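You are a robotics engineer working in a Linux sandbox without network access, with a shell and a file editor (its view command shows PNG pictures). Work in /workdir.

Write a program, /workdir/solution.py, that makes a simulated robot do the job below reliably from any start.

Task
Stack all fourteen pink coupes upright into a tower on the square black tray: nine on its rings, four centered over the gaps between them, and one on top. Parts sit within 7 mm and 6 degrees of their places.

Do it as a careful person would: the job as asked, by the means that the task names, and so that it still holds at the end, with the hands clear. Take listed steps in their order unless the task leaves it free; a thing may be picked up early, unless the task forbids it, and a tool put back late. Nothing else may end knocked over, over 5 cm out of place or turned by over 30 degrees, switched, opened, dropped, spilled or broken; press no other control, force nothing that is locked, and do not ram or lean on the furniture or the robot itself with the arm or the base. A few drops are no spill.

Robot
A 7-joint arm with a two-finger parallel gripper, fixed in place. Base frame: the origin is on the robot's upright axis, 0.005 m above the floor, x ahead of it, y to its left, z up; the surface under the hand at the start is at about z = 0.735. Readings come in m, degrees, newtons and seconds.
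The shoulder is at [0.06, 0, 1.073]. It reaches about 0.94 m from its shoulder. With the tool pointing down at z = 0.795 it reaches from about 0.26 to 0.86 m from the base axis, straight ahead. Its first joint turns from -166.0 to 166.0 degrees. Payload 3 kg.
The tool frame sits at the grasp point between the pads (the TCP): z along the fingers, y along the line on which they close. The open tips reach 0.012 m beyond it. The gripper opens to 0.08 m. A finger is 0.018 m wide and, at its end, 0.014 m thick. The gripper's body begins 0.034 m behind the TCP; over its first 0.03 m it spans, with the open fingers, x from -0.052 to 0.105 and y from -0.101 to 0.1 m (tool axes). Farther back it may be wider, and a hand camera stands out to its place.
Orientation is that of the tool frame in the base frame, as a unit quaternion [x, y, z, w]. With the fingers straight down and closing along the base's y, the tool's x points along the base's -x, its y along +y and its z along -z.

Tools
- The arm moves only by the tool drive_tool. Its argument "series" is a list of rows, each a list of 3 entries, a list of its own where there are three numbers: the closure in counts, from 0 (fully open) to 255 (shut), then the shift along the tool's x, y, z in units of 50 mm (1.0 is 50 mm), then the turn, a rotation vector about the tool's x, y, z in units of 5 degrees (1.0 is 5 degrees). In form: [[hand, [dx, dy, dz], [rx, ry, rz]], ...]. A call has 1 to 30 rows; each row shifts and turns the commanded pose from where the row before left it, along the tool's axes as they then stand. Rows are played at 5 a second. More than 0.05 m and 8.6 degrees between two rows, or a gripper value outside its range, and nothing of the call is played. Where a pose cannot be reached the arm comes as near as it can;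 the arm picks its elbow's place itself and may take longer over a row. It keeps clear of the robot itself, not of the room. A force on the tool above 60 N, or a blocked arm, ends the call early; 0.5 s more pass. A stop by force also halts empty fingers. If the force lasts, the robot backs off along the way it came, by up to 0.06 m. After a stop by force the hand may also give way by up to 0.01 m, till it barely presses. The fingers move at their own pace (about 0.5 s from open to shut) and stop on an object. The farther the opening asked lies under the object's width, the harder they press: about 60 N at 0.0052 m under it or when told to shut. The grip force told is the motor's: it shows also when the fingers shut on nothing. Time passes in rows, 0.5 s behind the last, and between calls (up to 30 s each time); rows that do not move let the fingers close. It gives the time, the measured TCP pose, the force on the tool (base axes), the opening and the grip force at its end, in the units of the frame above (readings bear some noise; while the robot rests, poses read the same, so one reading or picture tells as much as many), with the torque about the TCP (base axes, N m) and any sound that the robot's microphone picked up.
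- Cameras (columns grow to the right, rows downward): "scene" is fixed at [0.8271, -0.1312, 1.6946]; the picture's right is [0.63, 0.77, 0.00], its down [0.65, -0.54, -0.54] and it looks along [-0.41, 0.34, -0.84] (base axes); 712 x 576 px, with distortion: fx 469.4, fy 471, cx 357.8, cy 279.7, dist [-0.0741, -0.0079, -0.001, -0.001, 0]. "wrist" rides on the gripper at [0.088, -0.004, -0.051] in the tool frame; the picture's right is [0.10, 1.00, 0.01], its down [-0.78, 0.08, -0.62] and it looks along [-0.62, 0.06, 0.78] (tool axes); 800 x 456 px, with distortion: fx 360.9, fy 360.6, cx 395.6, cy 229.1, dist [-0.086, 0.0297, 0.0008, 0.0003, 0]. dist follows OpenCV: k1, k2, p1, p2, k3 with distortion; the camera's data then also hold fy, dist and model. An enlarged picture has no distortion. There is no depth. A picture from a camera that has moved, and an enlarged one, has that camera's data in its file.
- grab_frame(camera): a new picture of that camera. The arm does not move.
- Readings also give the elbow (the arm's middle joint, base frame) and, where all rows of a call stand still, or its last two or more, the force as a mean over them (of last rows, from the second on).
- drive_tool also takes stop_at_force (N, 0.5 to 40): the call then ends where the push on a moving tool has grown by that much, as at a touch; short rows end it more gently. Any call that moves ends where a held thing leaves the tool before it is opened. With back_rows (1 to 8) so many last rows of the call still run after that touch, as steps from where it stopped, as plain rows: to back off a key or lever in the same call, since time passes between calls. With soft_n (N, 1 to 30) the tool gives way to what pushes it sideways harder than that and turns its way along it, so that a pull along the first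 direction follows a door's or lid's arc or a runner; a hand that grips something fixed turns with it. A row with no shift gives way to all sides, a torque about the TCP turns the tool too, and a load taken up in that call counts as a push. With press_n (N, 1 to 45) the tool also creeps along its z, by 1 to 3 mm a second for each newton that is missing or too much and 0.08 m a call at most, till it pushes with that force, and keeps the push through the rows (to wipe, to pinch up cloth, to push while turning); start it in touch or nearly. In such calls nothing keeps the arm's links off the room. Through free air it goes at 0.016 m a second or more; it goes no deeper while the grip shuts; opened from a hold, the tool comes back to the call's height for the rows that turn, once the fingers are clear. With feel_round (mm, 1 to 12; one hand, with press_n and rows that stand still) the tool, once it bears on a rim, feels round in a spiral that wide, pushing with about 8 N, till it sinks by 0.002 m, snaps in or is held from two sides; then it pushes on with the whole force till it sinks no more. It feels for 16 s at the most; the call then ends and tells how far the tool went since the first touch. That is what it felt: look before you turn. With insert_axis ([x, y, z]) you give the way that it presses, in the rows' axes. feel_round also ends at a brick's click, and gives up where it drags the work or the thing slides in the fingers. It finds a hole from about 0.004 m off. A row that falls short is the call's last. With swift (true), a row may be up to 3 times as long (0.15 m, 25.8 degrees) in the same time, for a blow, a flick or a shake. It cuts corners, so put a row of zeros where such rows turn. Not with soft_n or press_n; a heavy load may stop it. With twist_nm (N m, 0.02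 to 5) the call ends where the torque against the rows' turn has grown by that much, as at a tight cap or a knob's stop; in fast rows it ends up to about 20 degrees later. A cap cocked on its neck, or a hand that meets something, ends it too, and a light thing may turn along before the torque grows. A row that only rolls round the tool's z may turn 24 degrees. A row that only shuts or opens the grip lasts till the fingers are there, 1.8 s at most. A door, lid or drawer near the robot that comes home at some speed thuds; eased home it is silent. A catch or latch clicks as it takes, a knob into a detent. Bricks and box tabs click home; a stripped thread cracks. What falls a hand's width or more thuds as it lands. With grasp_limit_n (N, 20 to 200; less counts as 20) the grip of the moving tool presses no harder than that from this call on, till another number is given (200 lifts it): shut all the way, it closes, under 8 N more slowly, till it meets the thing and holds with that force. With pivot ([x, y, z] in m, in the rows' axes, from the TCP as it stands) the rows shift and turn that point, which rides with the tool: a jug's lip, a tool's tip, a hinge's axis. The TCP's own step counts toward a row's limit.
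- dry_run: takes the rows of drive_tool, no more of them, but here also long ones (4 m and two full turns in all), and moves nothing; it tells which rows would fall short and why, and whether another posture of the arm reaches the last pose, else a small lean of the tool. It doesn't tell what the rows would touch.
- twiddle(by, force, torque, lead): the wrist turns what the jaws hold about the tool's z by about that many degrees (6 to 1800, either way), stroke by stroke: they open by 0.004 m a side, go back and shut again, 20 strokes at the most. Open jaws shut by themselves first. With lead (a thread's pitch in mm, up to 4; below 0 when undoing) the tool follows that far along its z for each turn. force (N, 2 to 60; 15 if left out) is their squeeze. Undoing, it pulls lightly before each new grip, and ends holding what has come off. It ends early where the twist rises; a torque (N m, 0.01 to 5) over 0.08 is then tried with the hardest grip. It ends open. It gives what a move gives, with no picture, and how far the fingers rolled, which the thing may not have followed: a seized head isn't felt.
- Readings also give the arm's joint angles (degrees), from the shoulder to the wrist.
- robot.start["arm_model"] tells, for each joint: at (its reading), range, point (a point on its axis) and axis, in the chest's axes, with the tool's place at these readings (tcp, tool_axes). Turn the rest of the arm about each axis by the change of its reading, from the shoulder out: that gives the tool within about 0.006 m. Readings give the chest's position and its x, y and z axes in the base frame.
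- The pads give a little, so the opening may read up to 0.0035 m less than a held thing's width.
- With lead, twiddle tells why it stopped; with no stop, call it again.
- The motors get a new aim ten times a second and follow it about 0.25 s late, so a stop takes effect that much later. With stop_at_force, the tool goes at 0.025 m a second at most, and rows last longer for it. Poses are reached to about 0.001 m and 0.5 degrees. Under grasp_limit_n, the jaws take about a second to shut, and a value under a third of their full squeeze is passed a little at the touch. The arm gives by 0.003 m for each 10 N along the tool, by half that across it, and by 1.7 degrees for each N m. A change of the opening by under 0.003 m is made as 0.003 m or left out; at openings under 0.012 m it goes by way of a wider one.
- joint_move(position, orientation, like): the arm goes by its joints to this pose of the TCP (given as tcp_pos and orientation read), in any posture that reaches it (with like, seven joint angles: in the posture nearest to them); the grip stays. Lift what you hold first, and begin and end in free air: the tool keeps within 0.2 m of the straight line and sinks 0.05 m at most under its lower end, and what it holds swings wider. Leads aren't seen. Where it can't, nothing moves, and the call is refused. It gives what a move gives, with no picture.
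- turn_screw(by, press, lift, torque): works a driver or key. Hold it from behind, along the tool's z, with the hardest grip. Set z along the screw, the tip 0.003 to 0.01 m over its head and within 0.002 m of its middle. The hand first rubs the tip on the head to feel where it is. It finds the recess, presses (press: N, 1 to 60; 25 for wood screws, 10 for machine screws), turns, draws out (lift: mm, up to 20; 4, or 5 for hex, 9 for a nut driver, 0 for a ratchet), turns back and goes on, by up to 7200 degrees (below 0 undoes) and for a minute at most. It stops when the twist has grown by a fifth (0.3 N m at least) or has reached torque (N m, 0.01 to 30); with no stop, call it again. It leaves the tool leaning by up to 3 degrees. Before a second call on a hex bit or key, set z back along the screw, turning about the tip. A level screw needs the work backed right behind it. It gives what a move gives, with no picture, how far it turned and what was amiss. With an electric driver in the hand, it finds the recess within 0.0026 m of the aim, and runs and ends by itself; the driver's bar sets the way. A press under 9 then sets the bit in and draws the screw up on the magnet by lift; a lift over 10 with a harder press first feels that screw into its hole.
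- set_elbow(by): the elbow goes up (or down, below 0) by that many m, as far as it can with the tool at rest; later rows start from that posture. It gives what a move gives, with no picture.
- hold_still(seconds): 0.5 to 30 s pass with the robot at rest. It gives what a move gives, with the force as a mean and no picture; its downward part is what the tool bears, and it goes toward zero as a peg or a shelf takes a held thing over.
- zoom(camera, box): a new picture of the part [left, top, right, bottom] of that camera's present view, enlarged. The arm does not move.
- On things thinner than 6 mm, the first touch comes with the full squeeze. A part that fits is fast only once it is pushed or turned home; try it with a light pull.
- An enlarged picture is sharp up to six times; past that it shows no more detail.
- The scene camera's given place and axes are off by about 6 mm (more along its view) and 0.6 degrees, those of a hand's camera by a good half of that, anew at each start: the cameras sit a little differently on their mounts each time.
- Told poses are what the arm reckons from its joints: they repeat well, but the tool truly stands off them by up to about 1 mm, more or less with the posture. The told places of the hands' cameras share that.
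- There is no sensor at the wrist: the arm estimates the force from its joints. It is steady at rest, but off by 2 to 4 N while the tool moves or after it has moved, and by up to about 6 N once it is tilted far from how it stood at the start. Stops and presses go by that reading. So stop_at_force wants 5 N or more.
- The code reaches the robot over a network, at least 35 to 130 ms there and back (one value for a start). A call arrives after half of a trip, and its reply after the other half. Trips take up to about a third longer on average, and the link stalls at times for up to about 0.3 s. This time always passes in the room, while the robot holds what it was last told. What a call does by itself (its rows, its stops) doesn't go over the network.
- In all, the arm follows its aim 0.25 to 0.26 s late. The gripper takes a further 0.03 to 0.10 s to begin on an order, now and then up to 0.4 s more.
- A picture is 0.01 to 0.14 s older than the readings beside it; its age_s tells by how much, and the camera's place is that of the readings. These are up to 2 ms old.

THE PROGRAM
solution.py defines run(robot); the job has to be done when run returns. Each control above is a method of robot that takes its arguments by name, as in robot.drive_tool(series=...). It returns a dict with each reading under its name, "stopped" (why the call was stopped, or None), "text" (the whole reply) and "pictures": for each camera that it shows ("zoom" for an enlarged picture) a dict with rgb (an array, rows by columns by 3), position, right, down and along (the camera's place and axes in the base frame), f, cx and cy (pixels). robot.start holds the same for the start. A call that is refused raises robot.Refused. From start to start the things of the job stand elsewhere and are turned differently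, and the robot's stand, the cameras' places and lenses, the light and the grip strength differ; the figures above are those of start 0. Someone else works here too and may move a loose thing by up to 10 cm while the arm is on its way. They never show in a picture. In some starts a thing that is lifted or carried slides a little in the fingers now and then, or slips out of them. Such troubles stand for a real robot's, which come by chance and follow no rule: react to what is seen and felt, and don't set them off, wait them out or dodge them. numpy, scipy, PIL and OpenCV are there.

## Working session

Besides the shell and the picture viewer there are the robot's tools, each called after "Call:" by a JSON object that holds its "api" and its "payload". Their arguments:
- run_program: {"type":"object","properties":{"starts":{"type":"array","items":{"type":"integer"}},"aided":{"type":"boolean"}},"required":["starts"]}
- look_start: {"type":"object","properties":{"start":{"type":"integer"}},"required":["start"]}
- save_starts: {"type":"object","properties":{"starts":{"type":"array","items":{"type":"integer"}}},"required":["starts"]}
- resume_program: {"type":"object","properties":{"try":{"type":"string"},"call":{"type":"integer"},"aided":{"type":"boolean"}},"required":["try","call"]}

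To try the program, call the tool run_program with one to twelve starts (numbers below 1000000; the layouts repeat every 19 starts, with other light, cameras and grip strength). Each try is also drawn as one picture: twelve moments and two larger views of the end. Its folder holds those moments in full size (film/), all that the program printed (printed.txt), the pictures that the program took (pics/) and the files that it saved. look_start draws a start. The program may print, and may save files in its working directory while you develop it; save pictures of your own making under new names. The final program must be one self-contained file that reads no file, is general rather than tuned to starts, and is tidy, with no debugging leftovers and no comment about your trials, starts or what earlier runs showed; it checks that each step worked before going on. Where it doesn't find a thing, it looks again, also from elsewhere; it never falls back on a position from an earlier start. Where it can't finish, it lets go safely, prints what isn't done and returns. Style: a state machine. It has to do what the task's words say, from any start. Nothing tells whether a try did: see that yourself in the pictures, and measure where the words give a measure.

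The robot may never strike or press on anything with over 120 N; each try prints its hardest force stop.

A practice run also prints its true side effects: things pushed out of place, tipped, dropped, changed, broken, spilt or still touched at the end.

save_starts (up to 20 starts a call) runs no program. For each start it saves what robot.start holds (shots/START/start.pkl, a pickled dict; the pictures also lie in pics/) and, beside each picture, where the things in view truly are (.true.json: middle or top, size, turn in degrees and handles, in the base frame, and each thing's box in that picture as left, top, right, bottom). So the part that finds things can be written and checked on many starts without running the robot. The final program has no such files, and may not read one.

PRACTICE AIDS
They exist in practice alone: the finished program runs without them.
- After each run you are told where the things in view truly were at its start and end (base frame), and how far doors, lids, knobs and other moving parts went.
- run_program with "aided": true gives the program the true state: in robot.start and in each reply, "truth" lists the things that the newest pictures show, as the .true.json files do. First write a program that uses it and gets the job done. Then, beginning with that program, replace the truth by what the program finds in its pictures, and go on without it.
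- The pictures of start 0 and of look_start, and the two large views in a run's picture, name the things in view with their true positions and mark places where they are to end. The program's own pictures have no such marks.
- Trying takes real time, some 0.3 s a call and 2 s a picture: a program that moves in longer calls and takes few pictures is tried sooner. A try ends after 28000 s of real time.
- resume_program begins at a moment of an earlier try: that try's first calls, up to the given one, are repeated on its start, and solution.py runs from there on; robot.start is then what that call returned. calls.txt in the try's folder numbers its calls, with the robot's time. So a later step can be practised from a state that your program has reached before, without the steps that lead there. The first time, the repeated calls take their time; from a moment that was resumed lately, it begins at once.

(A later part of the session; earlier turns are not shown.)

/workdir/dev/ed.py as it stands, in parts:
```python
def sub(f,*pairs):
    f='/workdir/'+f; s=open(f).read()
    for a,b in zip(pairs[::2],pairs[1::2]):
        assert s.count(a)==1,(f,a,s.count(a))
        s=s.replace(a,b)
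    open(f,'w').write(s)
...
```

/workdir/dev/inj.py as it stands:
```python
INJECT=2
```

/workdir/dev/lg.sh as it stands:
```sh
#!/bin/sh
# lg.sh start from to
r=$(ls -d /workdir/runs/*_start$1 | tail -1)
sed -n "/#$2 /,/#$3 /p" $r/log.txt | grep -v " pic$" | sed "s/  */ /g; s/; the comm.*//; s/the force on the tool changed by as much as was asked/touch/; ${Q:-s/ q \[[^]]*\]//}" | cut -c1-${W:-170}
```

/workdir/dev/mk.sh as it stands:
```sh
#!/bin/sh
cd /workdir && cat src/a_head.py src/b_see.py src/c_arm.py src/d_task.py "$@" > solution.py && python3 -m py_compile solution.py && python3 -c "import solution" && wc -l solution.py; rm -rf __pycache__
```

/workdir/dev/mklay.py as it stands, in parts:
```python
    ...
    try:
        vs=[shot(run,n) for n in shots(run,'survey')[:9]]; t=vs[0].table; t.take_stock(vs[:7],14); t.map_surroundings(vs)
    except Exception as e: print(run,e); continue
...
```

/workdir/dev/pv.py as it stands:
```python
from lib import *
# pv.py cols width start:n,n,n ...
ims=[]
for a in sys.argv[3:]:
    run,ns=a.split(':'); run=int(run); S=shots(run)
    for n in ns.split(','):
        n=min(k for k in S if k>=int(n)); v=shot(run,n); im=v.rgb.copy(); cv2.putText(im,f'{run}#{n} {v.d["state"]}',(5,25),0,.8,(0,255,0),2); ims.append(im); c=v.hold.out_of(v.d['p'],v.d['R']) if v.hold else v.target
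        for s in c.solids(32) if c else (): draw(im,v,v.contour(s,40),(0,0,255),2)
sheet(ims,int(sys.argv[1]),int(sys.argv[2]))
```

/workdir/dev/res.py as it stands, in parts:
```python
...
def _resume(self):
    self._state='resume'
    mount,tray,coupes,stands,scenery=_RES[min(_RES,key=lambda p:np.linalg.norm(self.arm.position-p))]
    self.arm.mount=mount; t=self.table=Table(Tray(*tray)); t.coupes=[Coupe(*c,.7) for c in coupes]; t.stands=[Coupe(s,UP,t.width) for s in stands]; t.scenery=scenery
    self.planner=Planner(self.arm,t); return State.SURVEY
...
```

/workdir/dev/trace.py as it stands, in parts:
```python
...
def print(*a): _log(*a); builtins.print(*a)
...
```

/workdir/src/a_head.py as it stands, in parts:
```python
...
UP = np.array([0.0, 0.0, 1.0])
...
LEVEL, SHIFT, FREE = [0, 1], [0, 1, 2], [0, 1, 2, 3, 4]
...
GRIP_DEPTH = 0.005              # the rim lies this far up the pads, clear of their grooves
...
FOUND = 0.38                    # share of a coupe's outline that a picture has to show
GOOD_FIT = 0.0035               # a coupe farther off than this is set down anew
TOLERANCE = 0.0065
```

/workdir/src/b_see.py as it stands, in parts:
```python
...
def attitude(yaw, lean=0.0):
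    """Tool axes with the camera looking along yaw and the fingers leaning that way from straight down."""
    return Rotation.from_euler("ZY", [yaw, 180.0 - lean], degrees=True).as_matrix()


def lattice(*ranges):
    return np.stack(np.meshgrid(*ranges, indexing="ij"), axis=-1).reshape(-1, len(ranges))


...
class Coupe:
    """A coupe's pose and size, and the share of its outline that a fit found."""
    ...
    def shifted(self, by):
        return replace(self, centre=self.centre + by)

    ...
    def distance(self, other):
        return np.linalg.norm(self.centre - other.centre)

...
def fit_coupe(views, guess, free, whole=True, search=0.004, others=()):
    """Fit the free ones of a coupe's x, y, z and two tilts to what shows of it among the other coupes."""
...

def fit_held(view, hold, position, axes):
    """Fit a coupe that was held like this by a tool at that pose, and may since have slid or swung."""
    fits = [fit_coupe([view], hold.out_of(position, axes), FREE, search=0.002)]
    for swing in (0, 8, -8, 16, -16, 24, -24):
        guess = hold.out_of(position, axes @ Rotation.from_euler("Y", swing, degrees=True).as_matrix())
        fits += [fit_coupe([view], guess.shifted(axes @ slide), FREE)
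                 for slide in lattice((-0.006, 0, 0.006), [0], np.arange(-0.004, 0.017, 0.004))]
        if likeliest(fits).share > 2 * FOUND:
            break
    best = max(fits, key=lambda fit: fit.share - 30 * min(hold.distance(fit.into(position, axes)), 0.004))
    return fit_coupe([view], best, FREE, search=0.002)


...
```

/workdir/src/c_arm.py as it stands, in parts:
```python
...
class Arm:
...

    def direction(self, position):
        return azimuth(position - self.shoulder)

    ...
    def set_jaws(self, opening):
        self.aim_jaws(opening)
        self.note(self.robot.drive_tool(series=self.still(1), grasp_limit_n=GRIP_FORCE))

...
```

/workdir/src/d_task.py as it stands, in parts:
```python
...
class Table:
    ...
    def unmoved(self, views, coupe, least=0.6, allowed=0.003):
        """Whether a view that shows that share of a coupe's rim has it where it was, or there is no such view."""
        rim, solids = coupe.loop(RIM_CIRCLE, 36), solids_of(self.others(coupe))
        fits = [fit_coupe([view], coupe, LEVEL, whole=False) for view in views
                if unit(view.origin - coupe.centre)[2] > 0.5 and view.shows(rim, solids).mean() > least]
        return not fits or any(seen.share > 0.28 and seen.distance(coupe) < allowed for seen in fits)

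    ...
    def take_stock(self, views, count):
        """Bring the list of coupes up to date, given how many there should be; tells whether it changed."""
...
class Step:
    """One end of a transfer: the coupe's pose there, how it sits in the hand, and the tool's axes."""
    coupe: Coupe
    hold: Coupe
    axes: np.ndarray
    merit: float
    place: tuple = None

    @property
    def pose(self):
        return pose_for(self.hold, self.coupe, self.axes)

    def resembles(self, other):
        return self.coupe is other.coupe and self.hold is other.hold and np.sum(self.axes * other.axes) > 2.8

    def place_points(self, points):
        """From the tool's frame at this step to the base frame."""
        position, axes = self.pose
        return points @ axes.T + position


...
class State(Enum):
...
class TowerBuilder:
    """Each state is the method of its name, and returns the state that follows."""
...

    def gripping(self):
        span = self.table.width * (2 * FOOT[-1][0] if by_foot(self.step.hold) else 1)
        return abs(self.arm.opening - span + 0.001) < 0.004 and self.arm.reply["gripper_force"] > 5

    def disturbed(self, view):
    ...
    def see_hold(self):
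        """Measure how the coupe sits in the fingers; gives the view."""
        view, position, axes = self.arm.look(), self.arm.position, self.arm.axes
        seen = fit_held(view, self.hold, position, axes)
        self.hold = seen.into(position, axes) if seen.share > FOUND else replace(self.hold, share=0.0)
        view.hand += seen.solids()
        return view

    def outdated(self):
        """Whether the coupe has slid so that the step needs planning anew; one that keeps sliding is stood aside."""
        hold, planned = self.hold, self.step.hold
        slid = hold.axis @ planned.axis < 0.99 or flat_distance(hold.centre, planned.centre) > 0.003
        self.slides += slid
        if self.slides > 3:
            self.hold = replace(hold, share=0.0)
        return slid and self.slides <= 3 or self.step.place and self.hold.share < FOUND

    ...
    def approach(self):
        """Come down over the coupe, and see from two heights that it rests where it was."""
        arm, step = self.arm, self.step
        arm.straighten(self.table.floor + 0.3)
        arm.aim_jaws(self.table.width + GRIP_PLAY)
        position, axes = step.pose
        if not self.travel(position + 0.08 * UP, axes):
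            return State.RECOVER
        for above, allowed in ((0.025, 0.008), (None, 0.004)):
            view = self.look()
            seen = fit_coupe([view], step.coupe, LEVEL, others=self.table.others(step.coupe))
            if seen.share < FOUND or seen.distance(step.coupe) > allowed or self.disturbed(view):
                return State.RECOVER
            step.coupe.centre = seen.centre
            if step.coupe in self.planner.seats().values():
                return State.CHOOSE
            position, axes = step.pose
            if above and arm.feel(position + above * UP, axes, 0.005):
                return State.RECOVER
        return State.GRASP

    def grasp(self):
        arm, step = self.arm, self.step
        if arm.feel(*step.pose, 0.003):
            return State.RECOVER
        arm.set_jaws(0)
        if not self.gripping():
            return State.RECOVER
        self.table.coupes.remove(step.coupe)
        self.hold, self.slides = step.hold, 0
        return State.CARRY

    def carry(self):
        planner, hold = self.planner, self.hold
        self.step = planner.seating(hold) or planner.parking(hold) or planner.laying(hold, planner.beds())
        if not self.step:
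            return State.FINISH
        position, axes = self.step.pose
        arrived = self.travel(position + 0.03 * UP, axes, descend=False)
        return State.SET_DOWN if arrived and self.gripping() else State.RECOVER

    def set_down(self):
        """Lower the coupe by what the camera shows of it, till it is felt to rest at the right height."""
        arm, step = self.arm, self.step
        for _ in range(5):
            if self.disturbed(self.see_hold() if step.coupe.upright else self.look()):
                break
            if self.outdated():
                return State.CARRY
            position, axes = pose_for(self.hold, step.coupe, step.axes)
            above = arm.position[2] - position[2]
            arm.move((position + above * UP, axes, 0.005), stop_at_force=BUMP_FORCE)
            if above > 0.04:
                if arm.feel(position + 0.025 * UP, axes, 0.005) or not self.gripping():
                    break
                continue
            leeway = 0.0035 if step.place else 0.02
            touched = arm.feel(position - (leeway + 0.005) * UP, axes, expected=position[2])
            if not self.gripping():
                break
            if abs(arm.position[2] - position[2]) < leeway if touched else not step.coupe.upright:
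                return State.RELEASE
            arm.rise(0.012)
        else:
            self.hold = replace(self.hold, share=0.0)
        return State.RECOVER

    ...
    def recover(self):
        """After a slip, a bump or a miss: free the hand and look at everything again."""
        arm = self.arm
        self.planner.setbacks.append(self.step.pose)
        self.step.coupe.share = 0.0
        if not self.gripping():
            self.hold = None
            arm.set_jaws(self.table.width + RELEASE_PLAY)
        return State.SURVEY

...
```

View /workdir/dev/m.png

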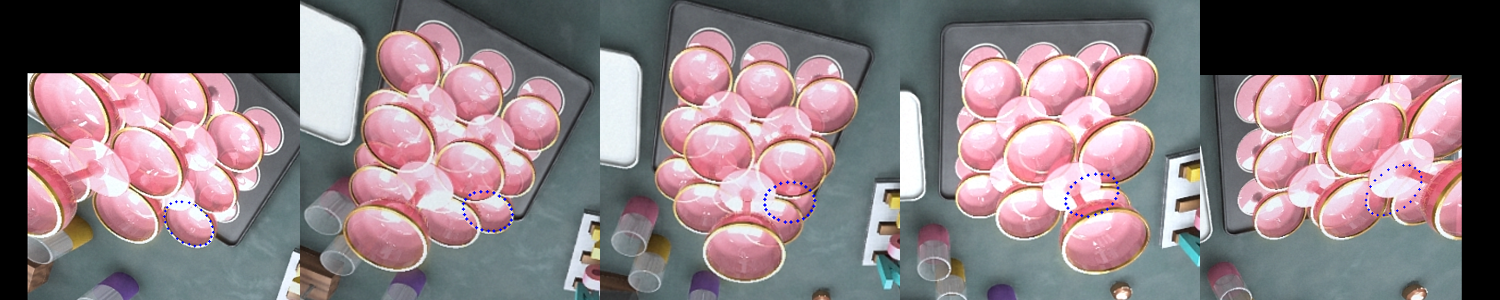

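```bash
cd /workdir/dev; export OMP_NUM_THREADS=1; ./lg.sh 76 564 574 | cut -c1-170; echo; ./lg.sh 76 283 298 | cut -c1-170;  python3 pv.py 3 500 76:567,284,286,290,293,296
```

```text
 #564 drive t979 [563.8 244.3 845.4] F [-2.3, 3.8, 1.6] op 0.066 0.0 
 fit [558.9 241.4 766.2] t87 s0.72 d [-0.5 -1.6 0. ]
 #566 drive t982 [564.1 243.7 790.5] F [-1.3, 0.1, 1.1] op 0.066 0.1 
 fit [558.9 241. 766.2] t87 s0.66 d [-0. -0.4 0. ]
GRASP
 #568 drive t985 [563.6 243. 766.7] F [-1.3, 1.6, 2.2] op 0.066 0.0 
 #569 drive t986 [563.4 243.1 766.6] F [-1.2, 2.1, 2.0] op 0.0533 20.6 
CARRY
 seating cpu 0.0 None
 #570 dry every row is in reach
 parking cpu 0.4 ('[582.3 250.5 809.1] t0 s0.62', None, 'slant 40 twist 24 lean 40')
 #571 drive t994 [578.3 248.7 928.6] F [-1.4, -1.3, 1.9] op 0.0484 18.4 
 #572 drive t996 [582.6 249.9 929.1] F [-1.0, 0.9, 1.8] op 0.048 17.5 
RECOVER
 TRUE tasting coupe [0.536, -0.01, 0.722] 17
 #573 drive t997 [582.6 249.9 929.1] F [-1.2, 1.0, 2.2] op 0.062 0.1 heard: thud
SURVEY
 TRUE tasting coupe [0.516, -0.825, 0.02] 86
 #574 drive t999 [ 582.3 249.8 1108.9] F [-2.1, 1.9, 1.2] op 0.062 0.0 heard: thud, thud

 fit [510.4 402.6 809.1] t0 s0.68 d [-1.4 0.2 0. ]
 fit [510.3 402.7 828.7] t0 s0.20 d [-1.6 0.2 -0.4]
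CHOOSE
 #284 dry every row is in reach
 seating cpu 0.1 ('[431.2 403.5 809.1] t0 s0.00', (0, 0, 0), 'slant 0 twist -47 lean 0')
 next_pick cpu 0.5 ('[398.6 442.2 809.1] t0 s0.52', None, 'slant 0 twist -43 lean 0')
APPROACH
 #285 drive t490 [399.3 441.8 883.9] F [-0.3, -0.7, 1.7] op 0.0667 0.1 
 fit [399.9 442.4 809.1] t0 s0.45 d [1.3 0.2 0. ]
 #287 drive t493 [400.2 442.7 829.1] F [-0.1, 0.6, 2.2] op 0.0667 0.1 
 fit [399.7 442.2 809.1] t0 s0.70 d [-0.2 -0.2 0. ]
GRASP
 #289 drive t496 [398.9 443.1 803.5] F [1.0, 0.1, 1.6] op 0.0667 0.0 
 #290 drive t497 [399. 443. 803.7] F [0.8, -1.0, 1.1] op 0.0536 19.4 
CARRY
 seating cpu 0.1 ('[431.2 403.5 809.1] t0 s0.00', (0, 0, 0), 'slant 0 twist -47 lean 0')
 TRUE tasting coupe [0.398, 0.446, 0.888] 83
 #291 drive t500 [431. 403.2 929.4] F [1.5, -1.1, 1.3] op 0.0536 19.5 
SET_DOWN
 HOLD [-0.8 0.2 -5.3] [0.7 0.5] 0.72
 #293 drive t502 [430.7 403.5 929.1] F [0.3, -0.3, 0.5] op 0.0536 19.2 
 TRUE tasting coupe [0.396, 0.447, 0.788] 84
 #294 drive t507 [430. 404.1 828.4] F [-0.3, 1.0, 1.4] op 0.0536 19.9 
 HOLD [-0.6 0.7 -5.2] [0.8 0.5] 0.72
 #296 drive t510 [429.5 403. 828.2] F [-1.5, -0.5, 1.3] op 0.0536 19.7 
 TRUE tasting coupe [0.397, 0.447, 0.764] 85
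 #297 drive t514 [431. 403. 803.6] F [-0.7, 0.2, 1.6] op 0.0536 20.0 stopped in row 16: touch
RELEASE
 #298 drive t515 [431.1 403. 803.6] F [-0.4, 0.5, 1.1] op 0.0617 0.0 
```

View /workdir/dev/m.png

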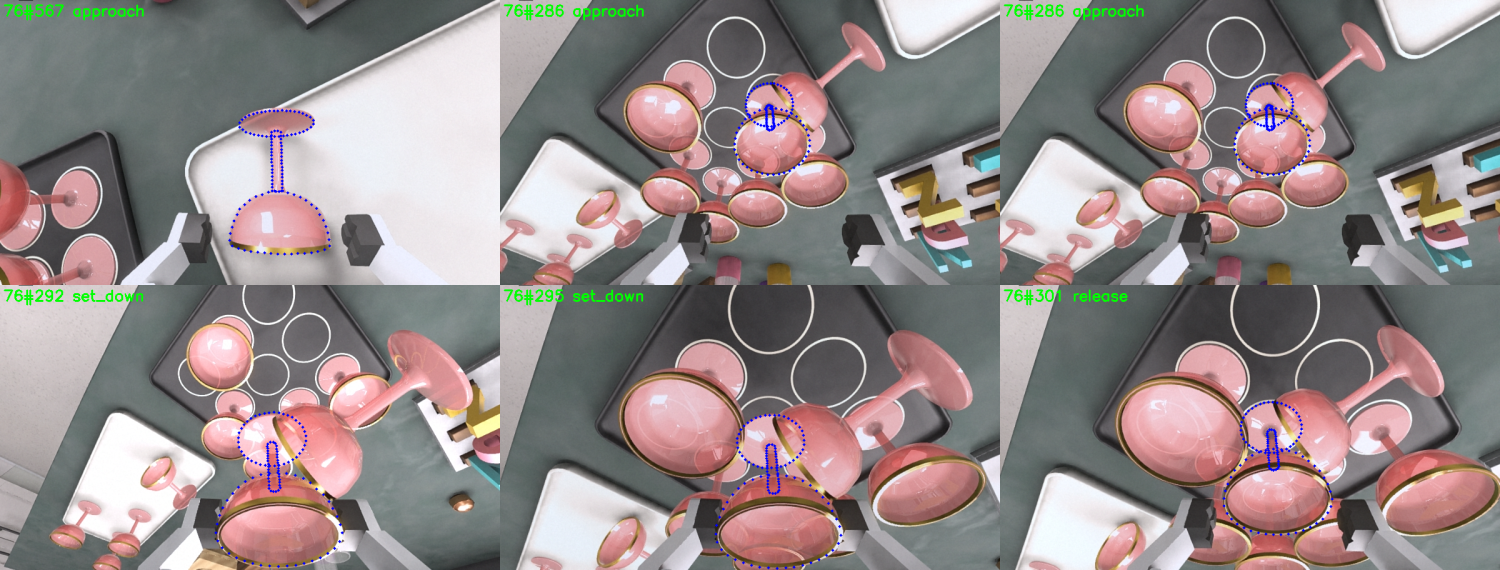

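```bash
cd /workdir/dev; export OMP_NUM_THREADS=1; cat > e1.py <<'E'
from ed import *
A,B,C,D='src/a_head.py','src/b_see.py','src/c_arm.py','src/d_task.py'
sub(B,'''def fit_held(view, hold, position, axes):
    """Fit a coupe that was held like this by a tool at that pose, and may since have slid or swung."""
''','''def fit_held(view, hold, position, axes, aside):
    """Fit a coupe that was held like this by a tool at that pose, and may have swung, sunk or slid that far aside."""
    slides = lattice(np.arange(-aside, aside + 0.001, 0.006), [0], np.arange(-0.004, 0.017, 0.004))
''','''        fits += [fit_coupe([view], guess.shifted(axes @ slide), FREE)
                 for slide in lattice((-0.006, 0, 0.006), [0], np.arange(-0.004, 0.017, 0.004))]
''','''        fits += [fit_coupe([view], guess.shifted(axes @ slide), FREE) for slide in slides]
''')
sub(C,'''    def direction(self, position):''','''    @property
    def holding(self):
        return self.opening > 0.002 and self.reply["gripper_force"] > 5

    def direction(self, position):''')
sub(D,'''    def gripping(self):
''','''    def well_gripped(self):
        """Whether the jaws hold the coupe across its full width."""
''','''        return abs(self.arm.opening - span + 0.001) < 0.004 and self.arm.reply["gripper_force"] > 5
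''','''        return self.arm.holding and abs(self.arm.opening - span + 0.001) < 0.004
''',"fit_held(view, self.hold, position, axes)","fit_held(view, self.hold, position, axes, 0.006 if self.well_gripped() else 0.018)",
'''        """Whether the coupe has slid so that the step needs planning anew; one that keeps sliding is stood aside."""''','''        """Whether the coupe has slid so that the step needs planning anew; one that is held badly is stood aside."""''',
"        if self.slides > 3:\n","        if self.slides > 3 or not self.well_gripped():\n",
'''        arm.set_jaws(0)
        if not self.gripping():''','''        arm.set_jaws(0)
        if not self.well_gripped():''',"arrived and self.gripping()","arrived and self.arm.holding",
"0.005) or not self.gripping():","0.005) or not arm.holding:",
'''            if not self.gripping():
                break''','''            if not arm.holding:
                break''','''        if not self.gripping():
            self.hold = None''','''        if not (self.hold and arm.holding):
            self.hold = None''',
'''"""After a slip, a bump or a miss: free the hand and look at everything again."""''','''"""After a slip, a bump or a miss: open the hand unless it carries a coupe, and look at everything again."""''')
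E
python3 e1.py; grep -n "gripping" ../src/*.py; awk 'length>120{print FILENAME": "FNR}' ../src/*.py; cat mkres.py; python3 st.py 70 72 77 79 80 83 | grep "RECOVER\|CARRY" | grep -v injected | cut -c1-170
```

```text
from lib import *
# mkres.py run:call ... -> dev/res.py, which restores the program's knowledge for resume_program
out={}
for a in sys.argv[1:]:
    run,call=a.split(':'); run='/workdir/runs/'+run
    vs=[shot(run,n) for n in shots(run,'survey')[:7]]; t=vs[0].table; t.take_stock(vs,14); t.map_surroundings(vs)
    v=shot(run,min(n for n in shots(run) if n>int(call)))
    l=[l for l in open(run+'/log.txt') if l.startswith(f'  #{call} ')][0]; p=tuple(float(x)/1000 for x in l.split('[')[1].split(']')[0].split())
    out[p]=(v.d['mount'],v.d['tray'],v.d['coupes'],[s.centre for s in t.stands],t.scenery)
open('/workdir/dev/res.py','w').write('''
_RES=pickle.loads(%r)
def _resume(self):
    self._state='resume'
    mount,tray,coupes,stands,scenery=_RES[min(_RES,key=lambda p:np.linalg.norm(self.arm.position-p))]
    self.arm.mount=mount; t=self.table=Table(Tray(*tray)); t.coupes=[Coupe(*c,.7) for c in coupes]; t.stands=[Coupe(s,UP,t.width) for s in stands]; t.scenery=scenery
    self.planner=Planner(self.arm,t); return State.SURVEY
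TowerBuilder.find_tray=_resume
'''%pickle.dumps(out))
127 APPROACH->RECOVER fit [166.9 515.2 832.6] t0 s0.09 d [-1.4 -0.7 0. ]
220 APPROACH->RECOVER fit [508.6 301.1 754.7] t178 s0.36 d [ 0.7 -1.1 0. ]
438 GRASP->RECOVER #438 drive t735 [635.3 176.3 798.8] F [1.5, 0.7, 2.3] op 0.0731 0.2 stopped in row 3: the force on the tool changed by as much as was asked
474 SET_DOWN->CARRY HOLD [-0.1 -0.5 -3.9] [-35.3 -1. ] 0.92
121 APPROACH->RECOVER fit [605. 370.2 777.1] t84 s0.38 d [ 2.1 -0.1 0. ]
192 SET_DOWN->CARRY HOLD [-0.1 0.2 -3.6] [-34.5 1.9] 0.55
483 SET_DOWN->CARRY HOLD [-0.2 -0.8 -5.8] [-40.8 -0.8] 0.85
279 CARRY->RECOVER #279 drive t505 [786.3 65.7 950.1] F [0.9, -1.6, 1.3] op 0.0427 0.0 stopped in row 7: the held thing left the tool
231 CARRY->RECOVER #231 drive t352 [514.9 93.3 890.9] F [1.2, 0.8, -0.3] op 0.0405 0.1 stopped in row 4: the held thing left the tool
426 SET_DOWN->CARRY HOLD [ 0.2 0.1 -6.5] [-34.1 0.2] 0.76
522 SET_DOWN->CARRY HOLD [ 0. 0.2 -7. ] [-33.3 0.2] 0.79
309 APPROACH->RECOVER fit [615.3 137.3 805.5] t0 s0.06 d [-1.6 -2. 0. ]
```

```bash
cd /workdir/dev; export OMP_NUM_THREADS=1; ./lg.sh 70 430 440 | cut -c1-170; grep "next_pick" ../runs/025_start70/log.txt | tail -5; python3 - <<'E'
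import glob,re,numpy as np
S=[]
for f in sorted(glob.glob('/workdir/runs/02*/log.txt')):
    st=None
    for l in open(f):
        if l[0].isupper(): st=l.strip()
        m=re.search(r'fit .* t(\d+) s([\d.]+) d \[(.*)\]',l)
        if m and st=='APPROACH' and float(m[2])<.5: S.append((float(m[2]),int(m[1])))
print(sorted(S))
E
python3 pv.py 3 500 70:435,437,447
```

```text
 #430 dry every row is in reach
 seating cpu 0.0 None
 parking cpu 0.0 None
 #431 dry every row is in reach
 seating cpu 0.0 None
 parking cpu 0.0 None
 seating cpu 0.0 None
 parking cpu 0.0 None
 #432 dry every row is in reach
 seating cpu 0.0 None
 parking cpu 0.0 None
 laying cpu 0.4 ('[197.7 480.9 783.7] t86 s0.00', None, 'slant 88 twist 81 lean 2')
 next_pick cpu 1.3 ('[639.4 181.3 778.5] t90 s0.65', None, 'slant 88 twist 42 lean 2')
APPROACH
 #433 drive t729 [637. 176.4 857.7] F [1.1, -1.3, 0.3] op 0.0731 0.0 
 fit [638.6 180.6 778.5] t90 s0.59 d [-0.8 -0.6 0. ]
 #435 drive t732 [635.7 176.2 803.5] F [0.0, 0.2, 0.9] op 0.0731 0.0 
 fit [638.2 180.5 778.5] t90 s0.61 d [-0.4 -0.1 0. ]
GRASP
 #437 drive t734 [635.4 176.6 799. ] F [1.3, 0.7, 2.2] op 0.0731 0.0 stopped in row 4: touch
 #438 drive t735 [635.3 176.3 798.8] F [1.5, 0.7, 2.3] op 0.0731 0.2 stopped in row 3: touch
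RECOVER
 #439 drive t736 [635.6 176.3 799.2] F [3.5, 1.7, 1.9] op 0.0689 0.0 
SURVEY
 #440 drive t740 [ 636.6 174.6 1123.1] F [2.5, -0.8, 1.0] op 0.0689 0.0 
  next_pick cpu 1.5 ('[639.4 181.3 778.7] t90 s0.64', None, 'slant 104 twist 47 lean 14')
  next_pick cpu 1.1 ('[189.1 467.  782.7] t87 s0.81', None, 'slant 40 twist 86 lean 47')
  next_pick cpu 0.1 ('[311.9 482.8 832.6] t0 s0.64', None, 'slant 0 twist -22 lean 0')
  next_pick cpu 0.0 None
  next_pick cpu 0.0 None
[(0.05, 0), (0.06, 0), (0.07, 0), (0.08, 0), (0.09, 0), (0.11, 82), (0.12, 0), (0.12, 0), (0.12, 0), (0.12, 0), (0.13, 0), (0.15, 85), (0.28, 92), (0.3, 92), (0.32, 82), (0.34, 0), (0.35, 86), (0.36, 178), (0.38, 84), (0.38, 86), (0.39, 0), (0.4, 1), (0.41, 92), (0.42, 4), (0.42, 92), (0.45, 0), (0.45, 0), (0.45, 0), (0.45, 81), (0.45, 91), (0.45, 180), (0.46, 86), (0.46, 94), (0.48, 86), (0.49, 0), (0.49, 0), (0.49, 79), (0.49, 86), (0.49, 89), (0.49, 180)]
```

View /workdir/dev/m.png

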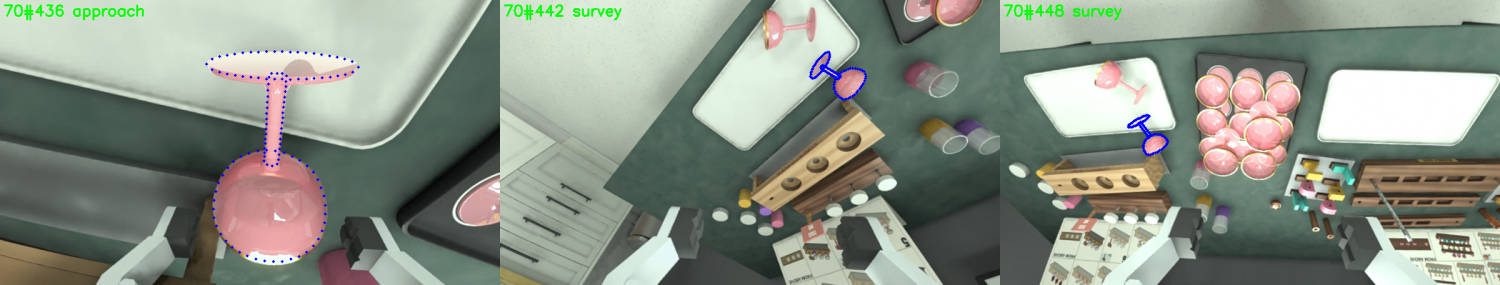

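```bash
cd /workdir/dev; export OMP_NUM_THREADS=1; cat > e1.py <<'E'
from ed import *
A,B,C,D='src/a_head.py','src/b_see.py','src/c_arm.py','src/d_task.py'
sub(A,"GOOD_FIT = ","RECOGNISED = 0.27               # and the share that will do where a coupe is expected\nGOOD_FIT = ")
sub(D,"seen.share > 0.28 and","seen.share > RECOGNISED and","if seen.share < FOUND or seen.distance(step.coupe) > allowed","if seen.share < RECOGNISED or seen.distance(step.coupe) > allowed")
sub('dev/mkres.py',"[:7]]; t=vs[0].table; t.take_stock(vs,14)","[:9]]; t=vs[0].table; t.take_stock(vs[:7],14)")
E
python3 e1.py; python3 mkres.py 025_start76:572; cat >> res.py <<'E'
def _resume2(self):
    _resume(self); self.arm.closure=255; axis=UP@attitude(0,40); self.hold=Coupe(GRIP_DEPTH*axis,axis,self.table.width,1.0); return State.CARRY
TowerBuilder.find_tray=_resume2
E
cd ..; dev/mk.sh dev/trace.py dev/res.py; grep -E "^ *57[1-3]\b" runs/025_start76/calls.txt | cut -c1-160
```

```text
1531 solution.py
571 993.6 s drive_tool
572 995.8 s drive_tool
573 996.7 s drive_tool
```

Call:
{"api": "resume_program", "payload": {"try": "025_start76", "call": 572, "aided": true}}

```text
start 76: the program ran to its end; ended at 1084 s after 67 calls; force stops 0; side effects: none; picture: runs/026_start76/film.png
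truly, at the start (base frame, m): square drip tray middle [0.433, 0.402, 0.74], turned -46.0 degrees; tasting coupe middle [0.073, 0.762, 0.775], turned 120.0 degrees; tasting coupe middle [0.072, 0.653, 0.775], turned -164.0 degrees; tasting coupe middle [0.166, 0.671, 0.775], turned 57.0 degrees; tasting coupe middle [0.147, 0.576, 0.775], turned 163.0 degrees; tasting coupe middle [0.21, 0.601, 0.775], turned -144.0 degrees; tasting coupe middle [0.189, 0.511, 0.775], turned 114.0 degrees; tasting coupe middle [0.274, 0.568, 0.775], turned 148.0 degrees; tasting coupe middle [0.578, 0.257, 0.775], turned 49.0 degrees; tasting coupe middle [0.548, 0.17, 0.775], turned 93.0 degrees; tasting coupe middle [0.63, 0.213, 0.775], turned 73.0 degrees; tasting coupe middle [0.613, 0.121, 0.775], turned 26.0 degrees; tasting coupe middle [0.717, 0.148, 0.775], turned -32.0 degrees; tasting coupe middle [0.697, 0.047, 0.775], turned 38.0 degrees; tasting coupe middle [0.807, 0.072, 0.775], turned -156.0 degrees; serving tray middle [0.152, 0.619, 0.74], turned -45.0 degrees
truly, at the end (base frame, m): square drip tray middle [0.433, 0.402, 0.74], turned -46.0 degrees; tasting coupe middle [0.393, 0.404, 0.844], turned 120.0 degrees; tasting coupe middle [0.434, 0.444, 0.844], turned -167.0 degrees; tasting coupe middle [0.393, 0.444, 0.774], turned 106.0 degrees; tasting coupe middle [0.432, 0.361, 0.844], turned 15.0 degrees; tasting coupe middle [0.432, 0.403, 0.774], turned -124.0 degrees; tasting coupe middle [0.434, 0.402, 0.914], turned -143.0 degrees; tasting coupe middle [0.473, 0.442, 0.774], turned 150.0 degrees; tasting coupe middle [0.512, 0.402, 0.774], turned -4.0 degrees; tasting coupe middle [0.474, 0.361, 0.774], turned 156.0 degrees; tasting coupe middle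 [0.431, 0.321, 0.774], turned 135.0 degrees; tasting coupe middle [0.392, 0.362, 0.774], turned 57.0 degrees; tasting coupe middle [0.434, 0.483, 0.774], turned 13.0 degrees; tasting coupe middle [0.352, 0.404, 0.774], turned 83.0 degrees; tasting coupe middle [0.474, 0.402, 0.844], turned -106.0 degrees
The tower stands.
FIN1 CAR3 SET3 REL2 SUR2 CHO3 APP1 GRA1 FIN1
WORST 2.3 0
```

```bash
cd /workdir/dev; export OMP_NUM_THREADS=1; grep -v "TRUE\|dry\|pic" ../runs/026_start76/log.txt | head -32 | cut -c1-130; python3 pv.py 3 500 76:1,8,10
```

```text
CARRY
  seating cpu 0.0 None
  parking cpu 0.4 ('[582.3 250.5 809.1] t0 s0.00', None, 'slant 40 twist 24 lean 40')
  #2 drive t998 [582.7 251.1 928.9] F [-1.5, 1.0, 1.5] op 0.048 18.1 q [-37  28  65 140  27 -10 -62] 
SET_DOWN
  HOLD [-20.8   0.6   9. ] [-18.4   6. ] 0.83
CARRY
  seating cpu 0.0 None
  parking cpu 0.4 ('[582.3 250.5 809.1] t0 s0.00', None, 'slant 20 twist 23 lean 20')
  #5 drive t1003 [567.8 233.  928.6] F [-1.3, -0.2, 1.9] op 0.048 18.1 q [-17  12  40 135  16  22 -39] 
SET_DOWN
  HOLD [-19.    0.5   7.5] [-18.4   6.1] 0.89
  #7 drive t1004 [568.8 235.2 928.6] F [0.0, 1.1, 1.8] op 0.048 17.7 q [-16  12  40 135  15  22 -38] 
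  #8 drive t1009 [568.3 235.2 835. ] F [-0.8, -0.6, 1.7] op 0.048 17.6 q [ -8  26  31 134   7   9 -36] 
  HOLD [-19.2   0.7   7.6] [-18.7   6.1] 0.84
  #10 drive t1010 [568.7 234.2 835.4] F [-0.5, -0.5, 0.2] op 0.048 18.1 q [ -9  26  32 134   7   9 -36] 
  #11 drive t1014 [569.6 234.6 811.9] F [-0.4, 1.0, 1.9] op 0.0477 17.0 q [ -7  30  29 134   6   6 -36] stopped in row 15: the for
  #12 drive t1015 [569.9 234.7 811.9] F [-0.4, 0.0, 2.1] op 0.0477 16.7 q [ -7  30  29 134   6   6 -36] stopped in row 3: the forc
RELEASE
  #13 drive t1016 [569.9 234.7 811.8] F [-0.1, 0.5, 1.0] op 0.0617 0.0 q [ -7  30  29 134   6   6 -36] 
  #14 drive t1017 [569.6 234.5 809.3] F [-1.7, 0.2, 2.6] op 0.0617 0.1 q [ -7  30  29 134   6   6 -36] 
  #15 drive t1019 [569.  234.4 831.2] F [-0.7, 0.0, 0.2] op 0.0617 0.1 q [ -9  27  31 134   7   8 -36] 
  fit [585.4 254.  809.1] t0 s0.60 d [3.2 3.5 0. ]
  fit [580.2 252.5 830.9] t0 s0.18 d [-2.   1.9  1.8]
SURVEY
  #17 drive t1022 [ 569.8  235.6 1109.4] F [-1.2, -0.1, 1.7] op 0.0617 0.2 q [-20  -8  40 124  25  50 -41] 
  #18 drive t1024 [ 624.2  120.4 1108.5] F [-1.4, -1.1, 1.3] op 0.0617 0.1 q [-25   5  39 108  -3  68   5] 
  #19 joint t1026 [ 624.6  120.6 1108.5] F [-1.5, 1.3, 0.3] op 0.0617 0.1 q [  7   4   5 108   0  68   3] 
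  #21 drive t1028 [ 516.3  193.6 1108.7] F [-0.1, 0.5, -0.6] op 0.0617 0.1 q [ 17 -11   6 125   1  66   2] 
  #23 drive t1029 [ 415.8  260.6 1109.2] F [-1.0, -0.4, 0.3] op 0.0617 0.1 q [ 24 -20  11 134   4  66   0] 
  #25 drive t1031 [ 326.5  328.7 1109.1] F [1.7, -0.4, 1.4] op 0.0617 0.1 q [ 32 -25  17 137   8  66  -3] 
  #27 drive t1032 [ 244.2  400.9 1109. ] F [-0.5, 0.1, 2.0] op 0.0617 0.0 q [ 39 -22  24 134  10  67  -5] 
```

View /workdir/dev/m.png

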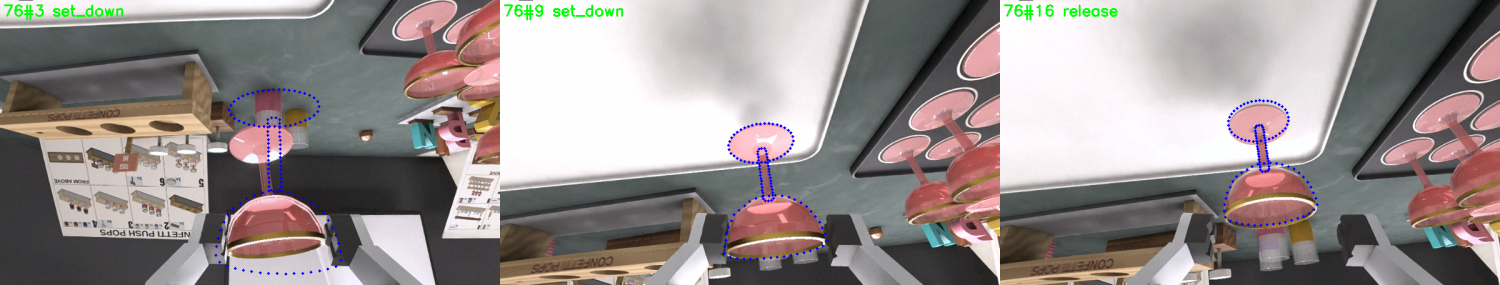

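```bash
cd /workdir; dev/mk.sh dev/trace.py dev/inj.py
```

```text
1521 solution.py
```

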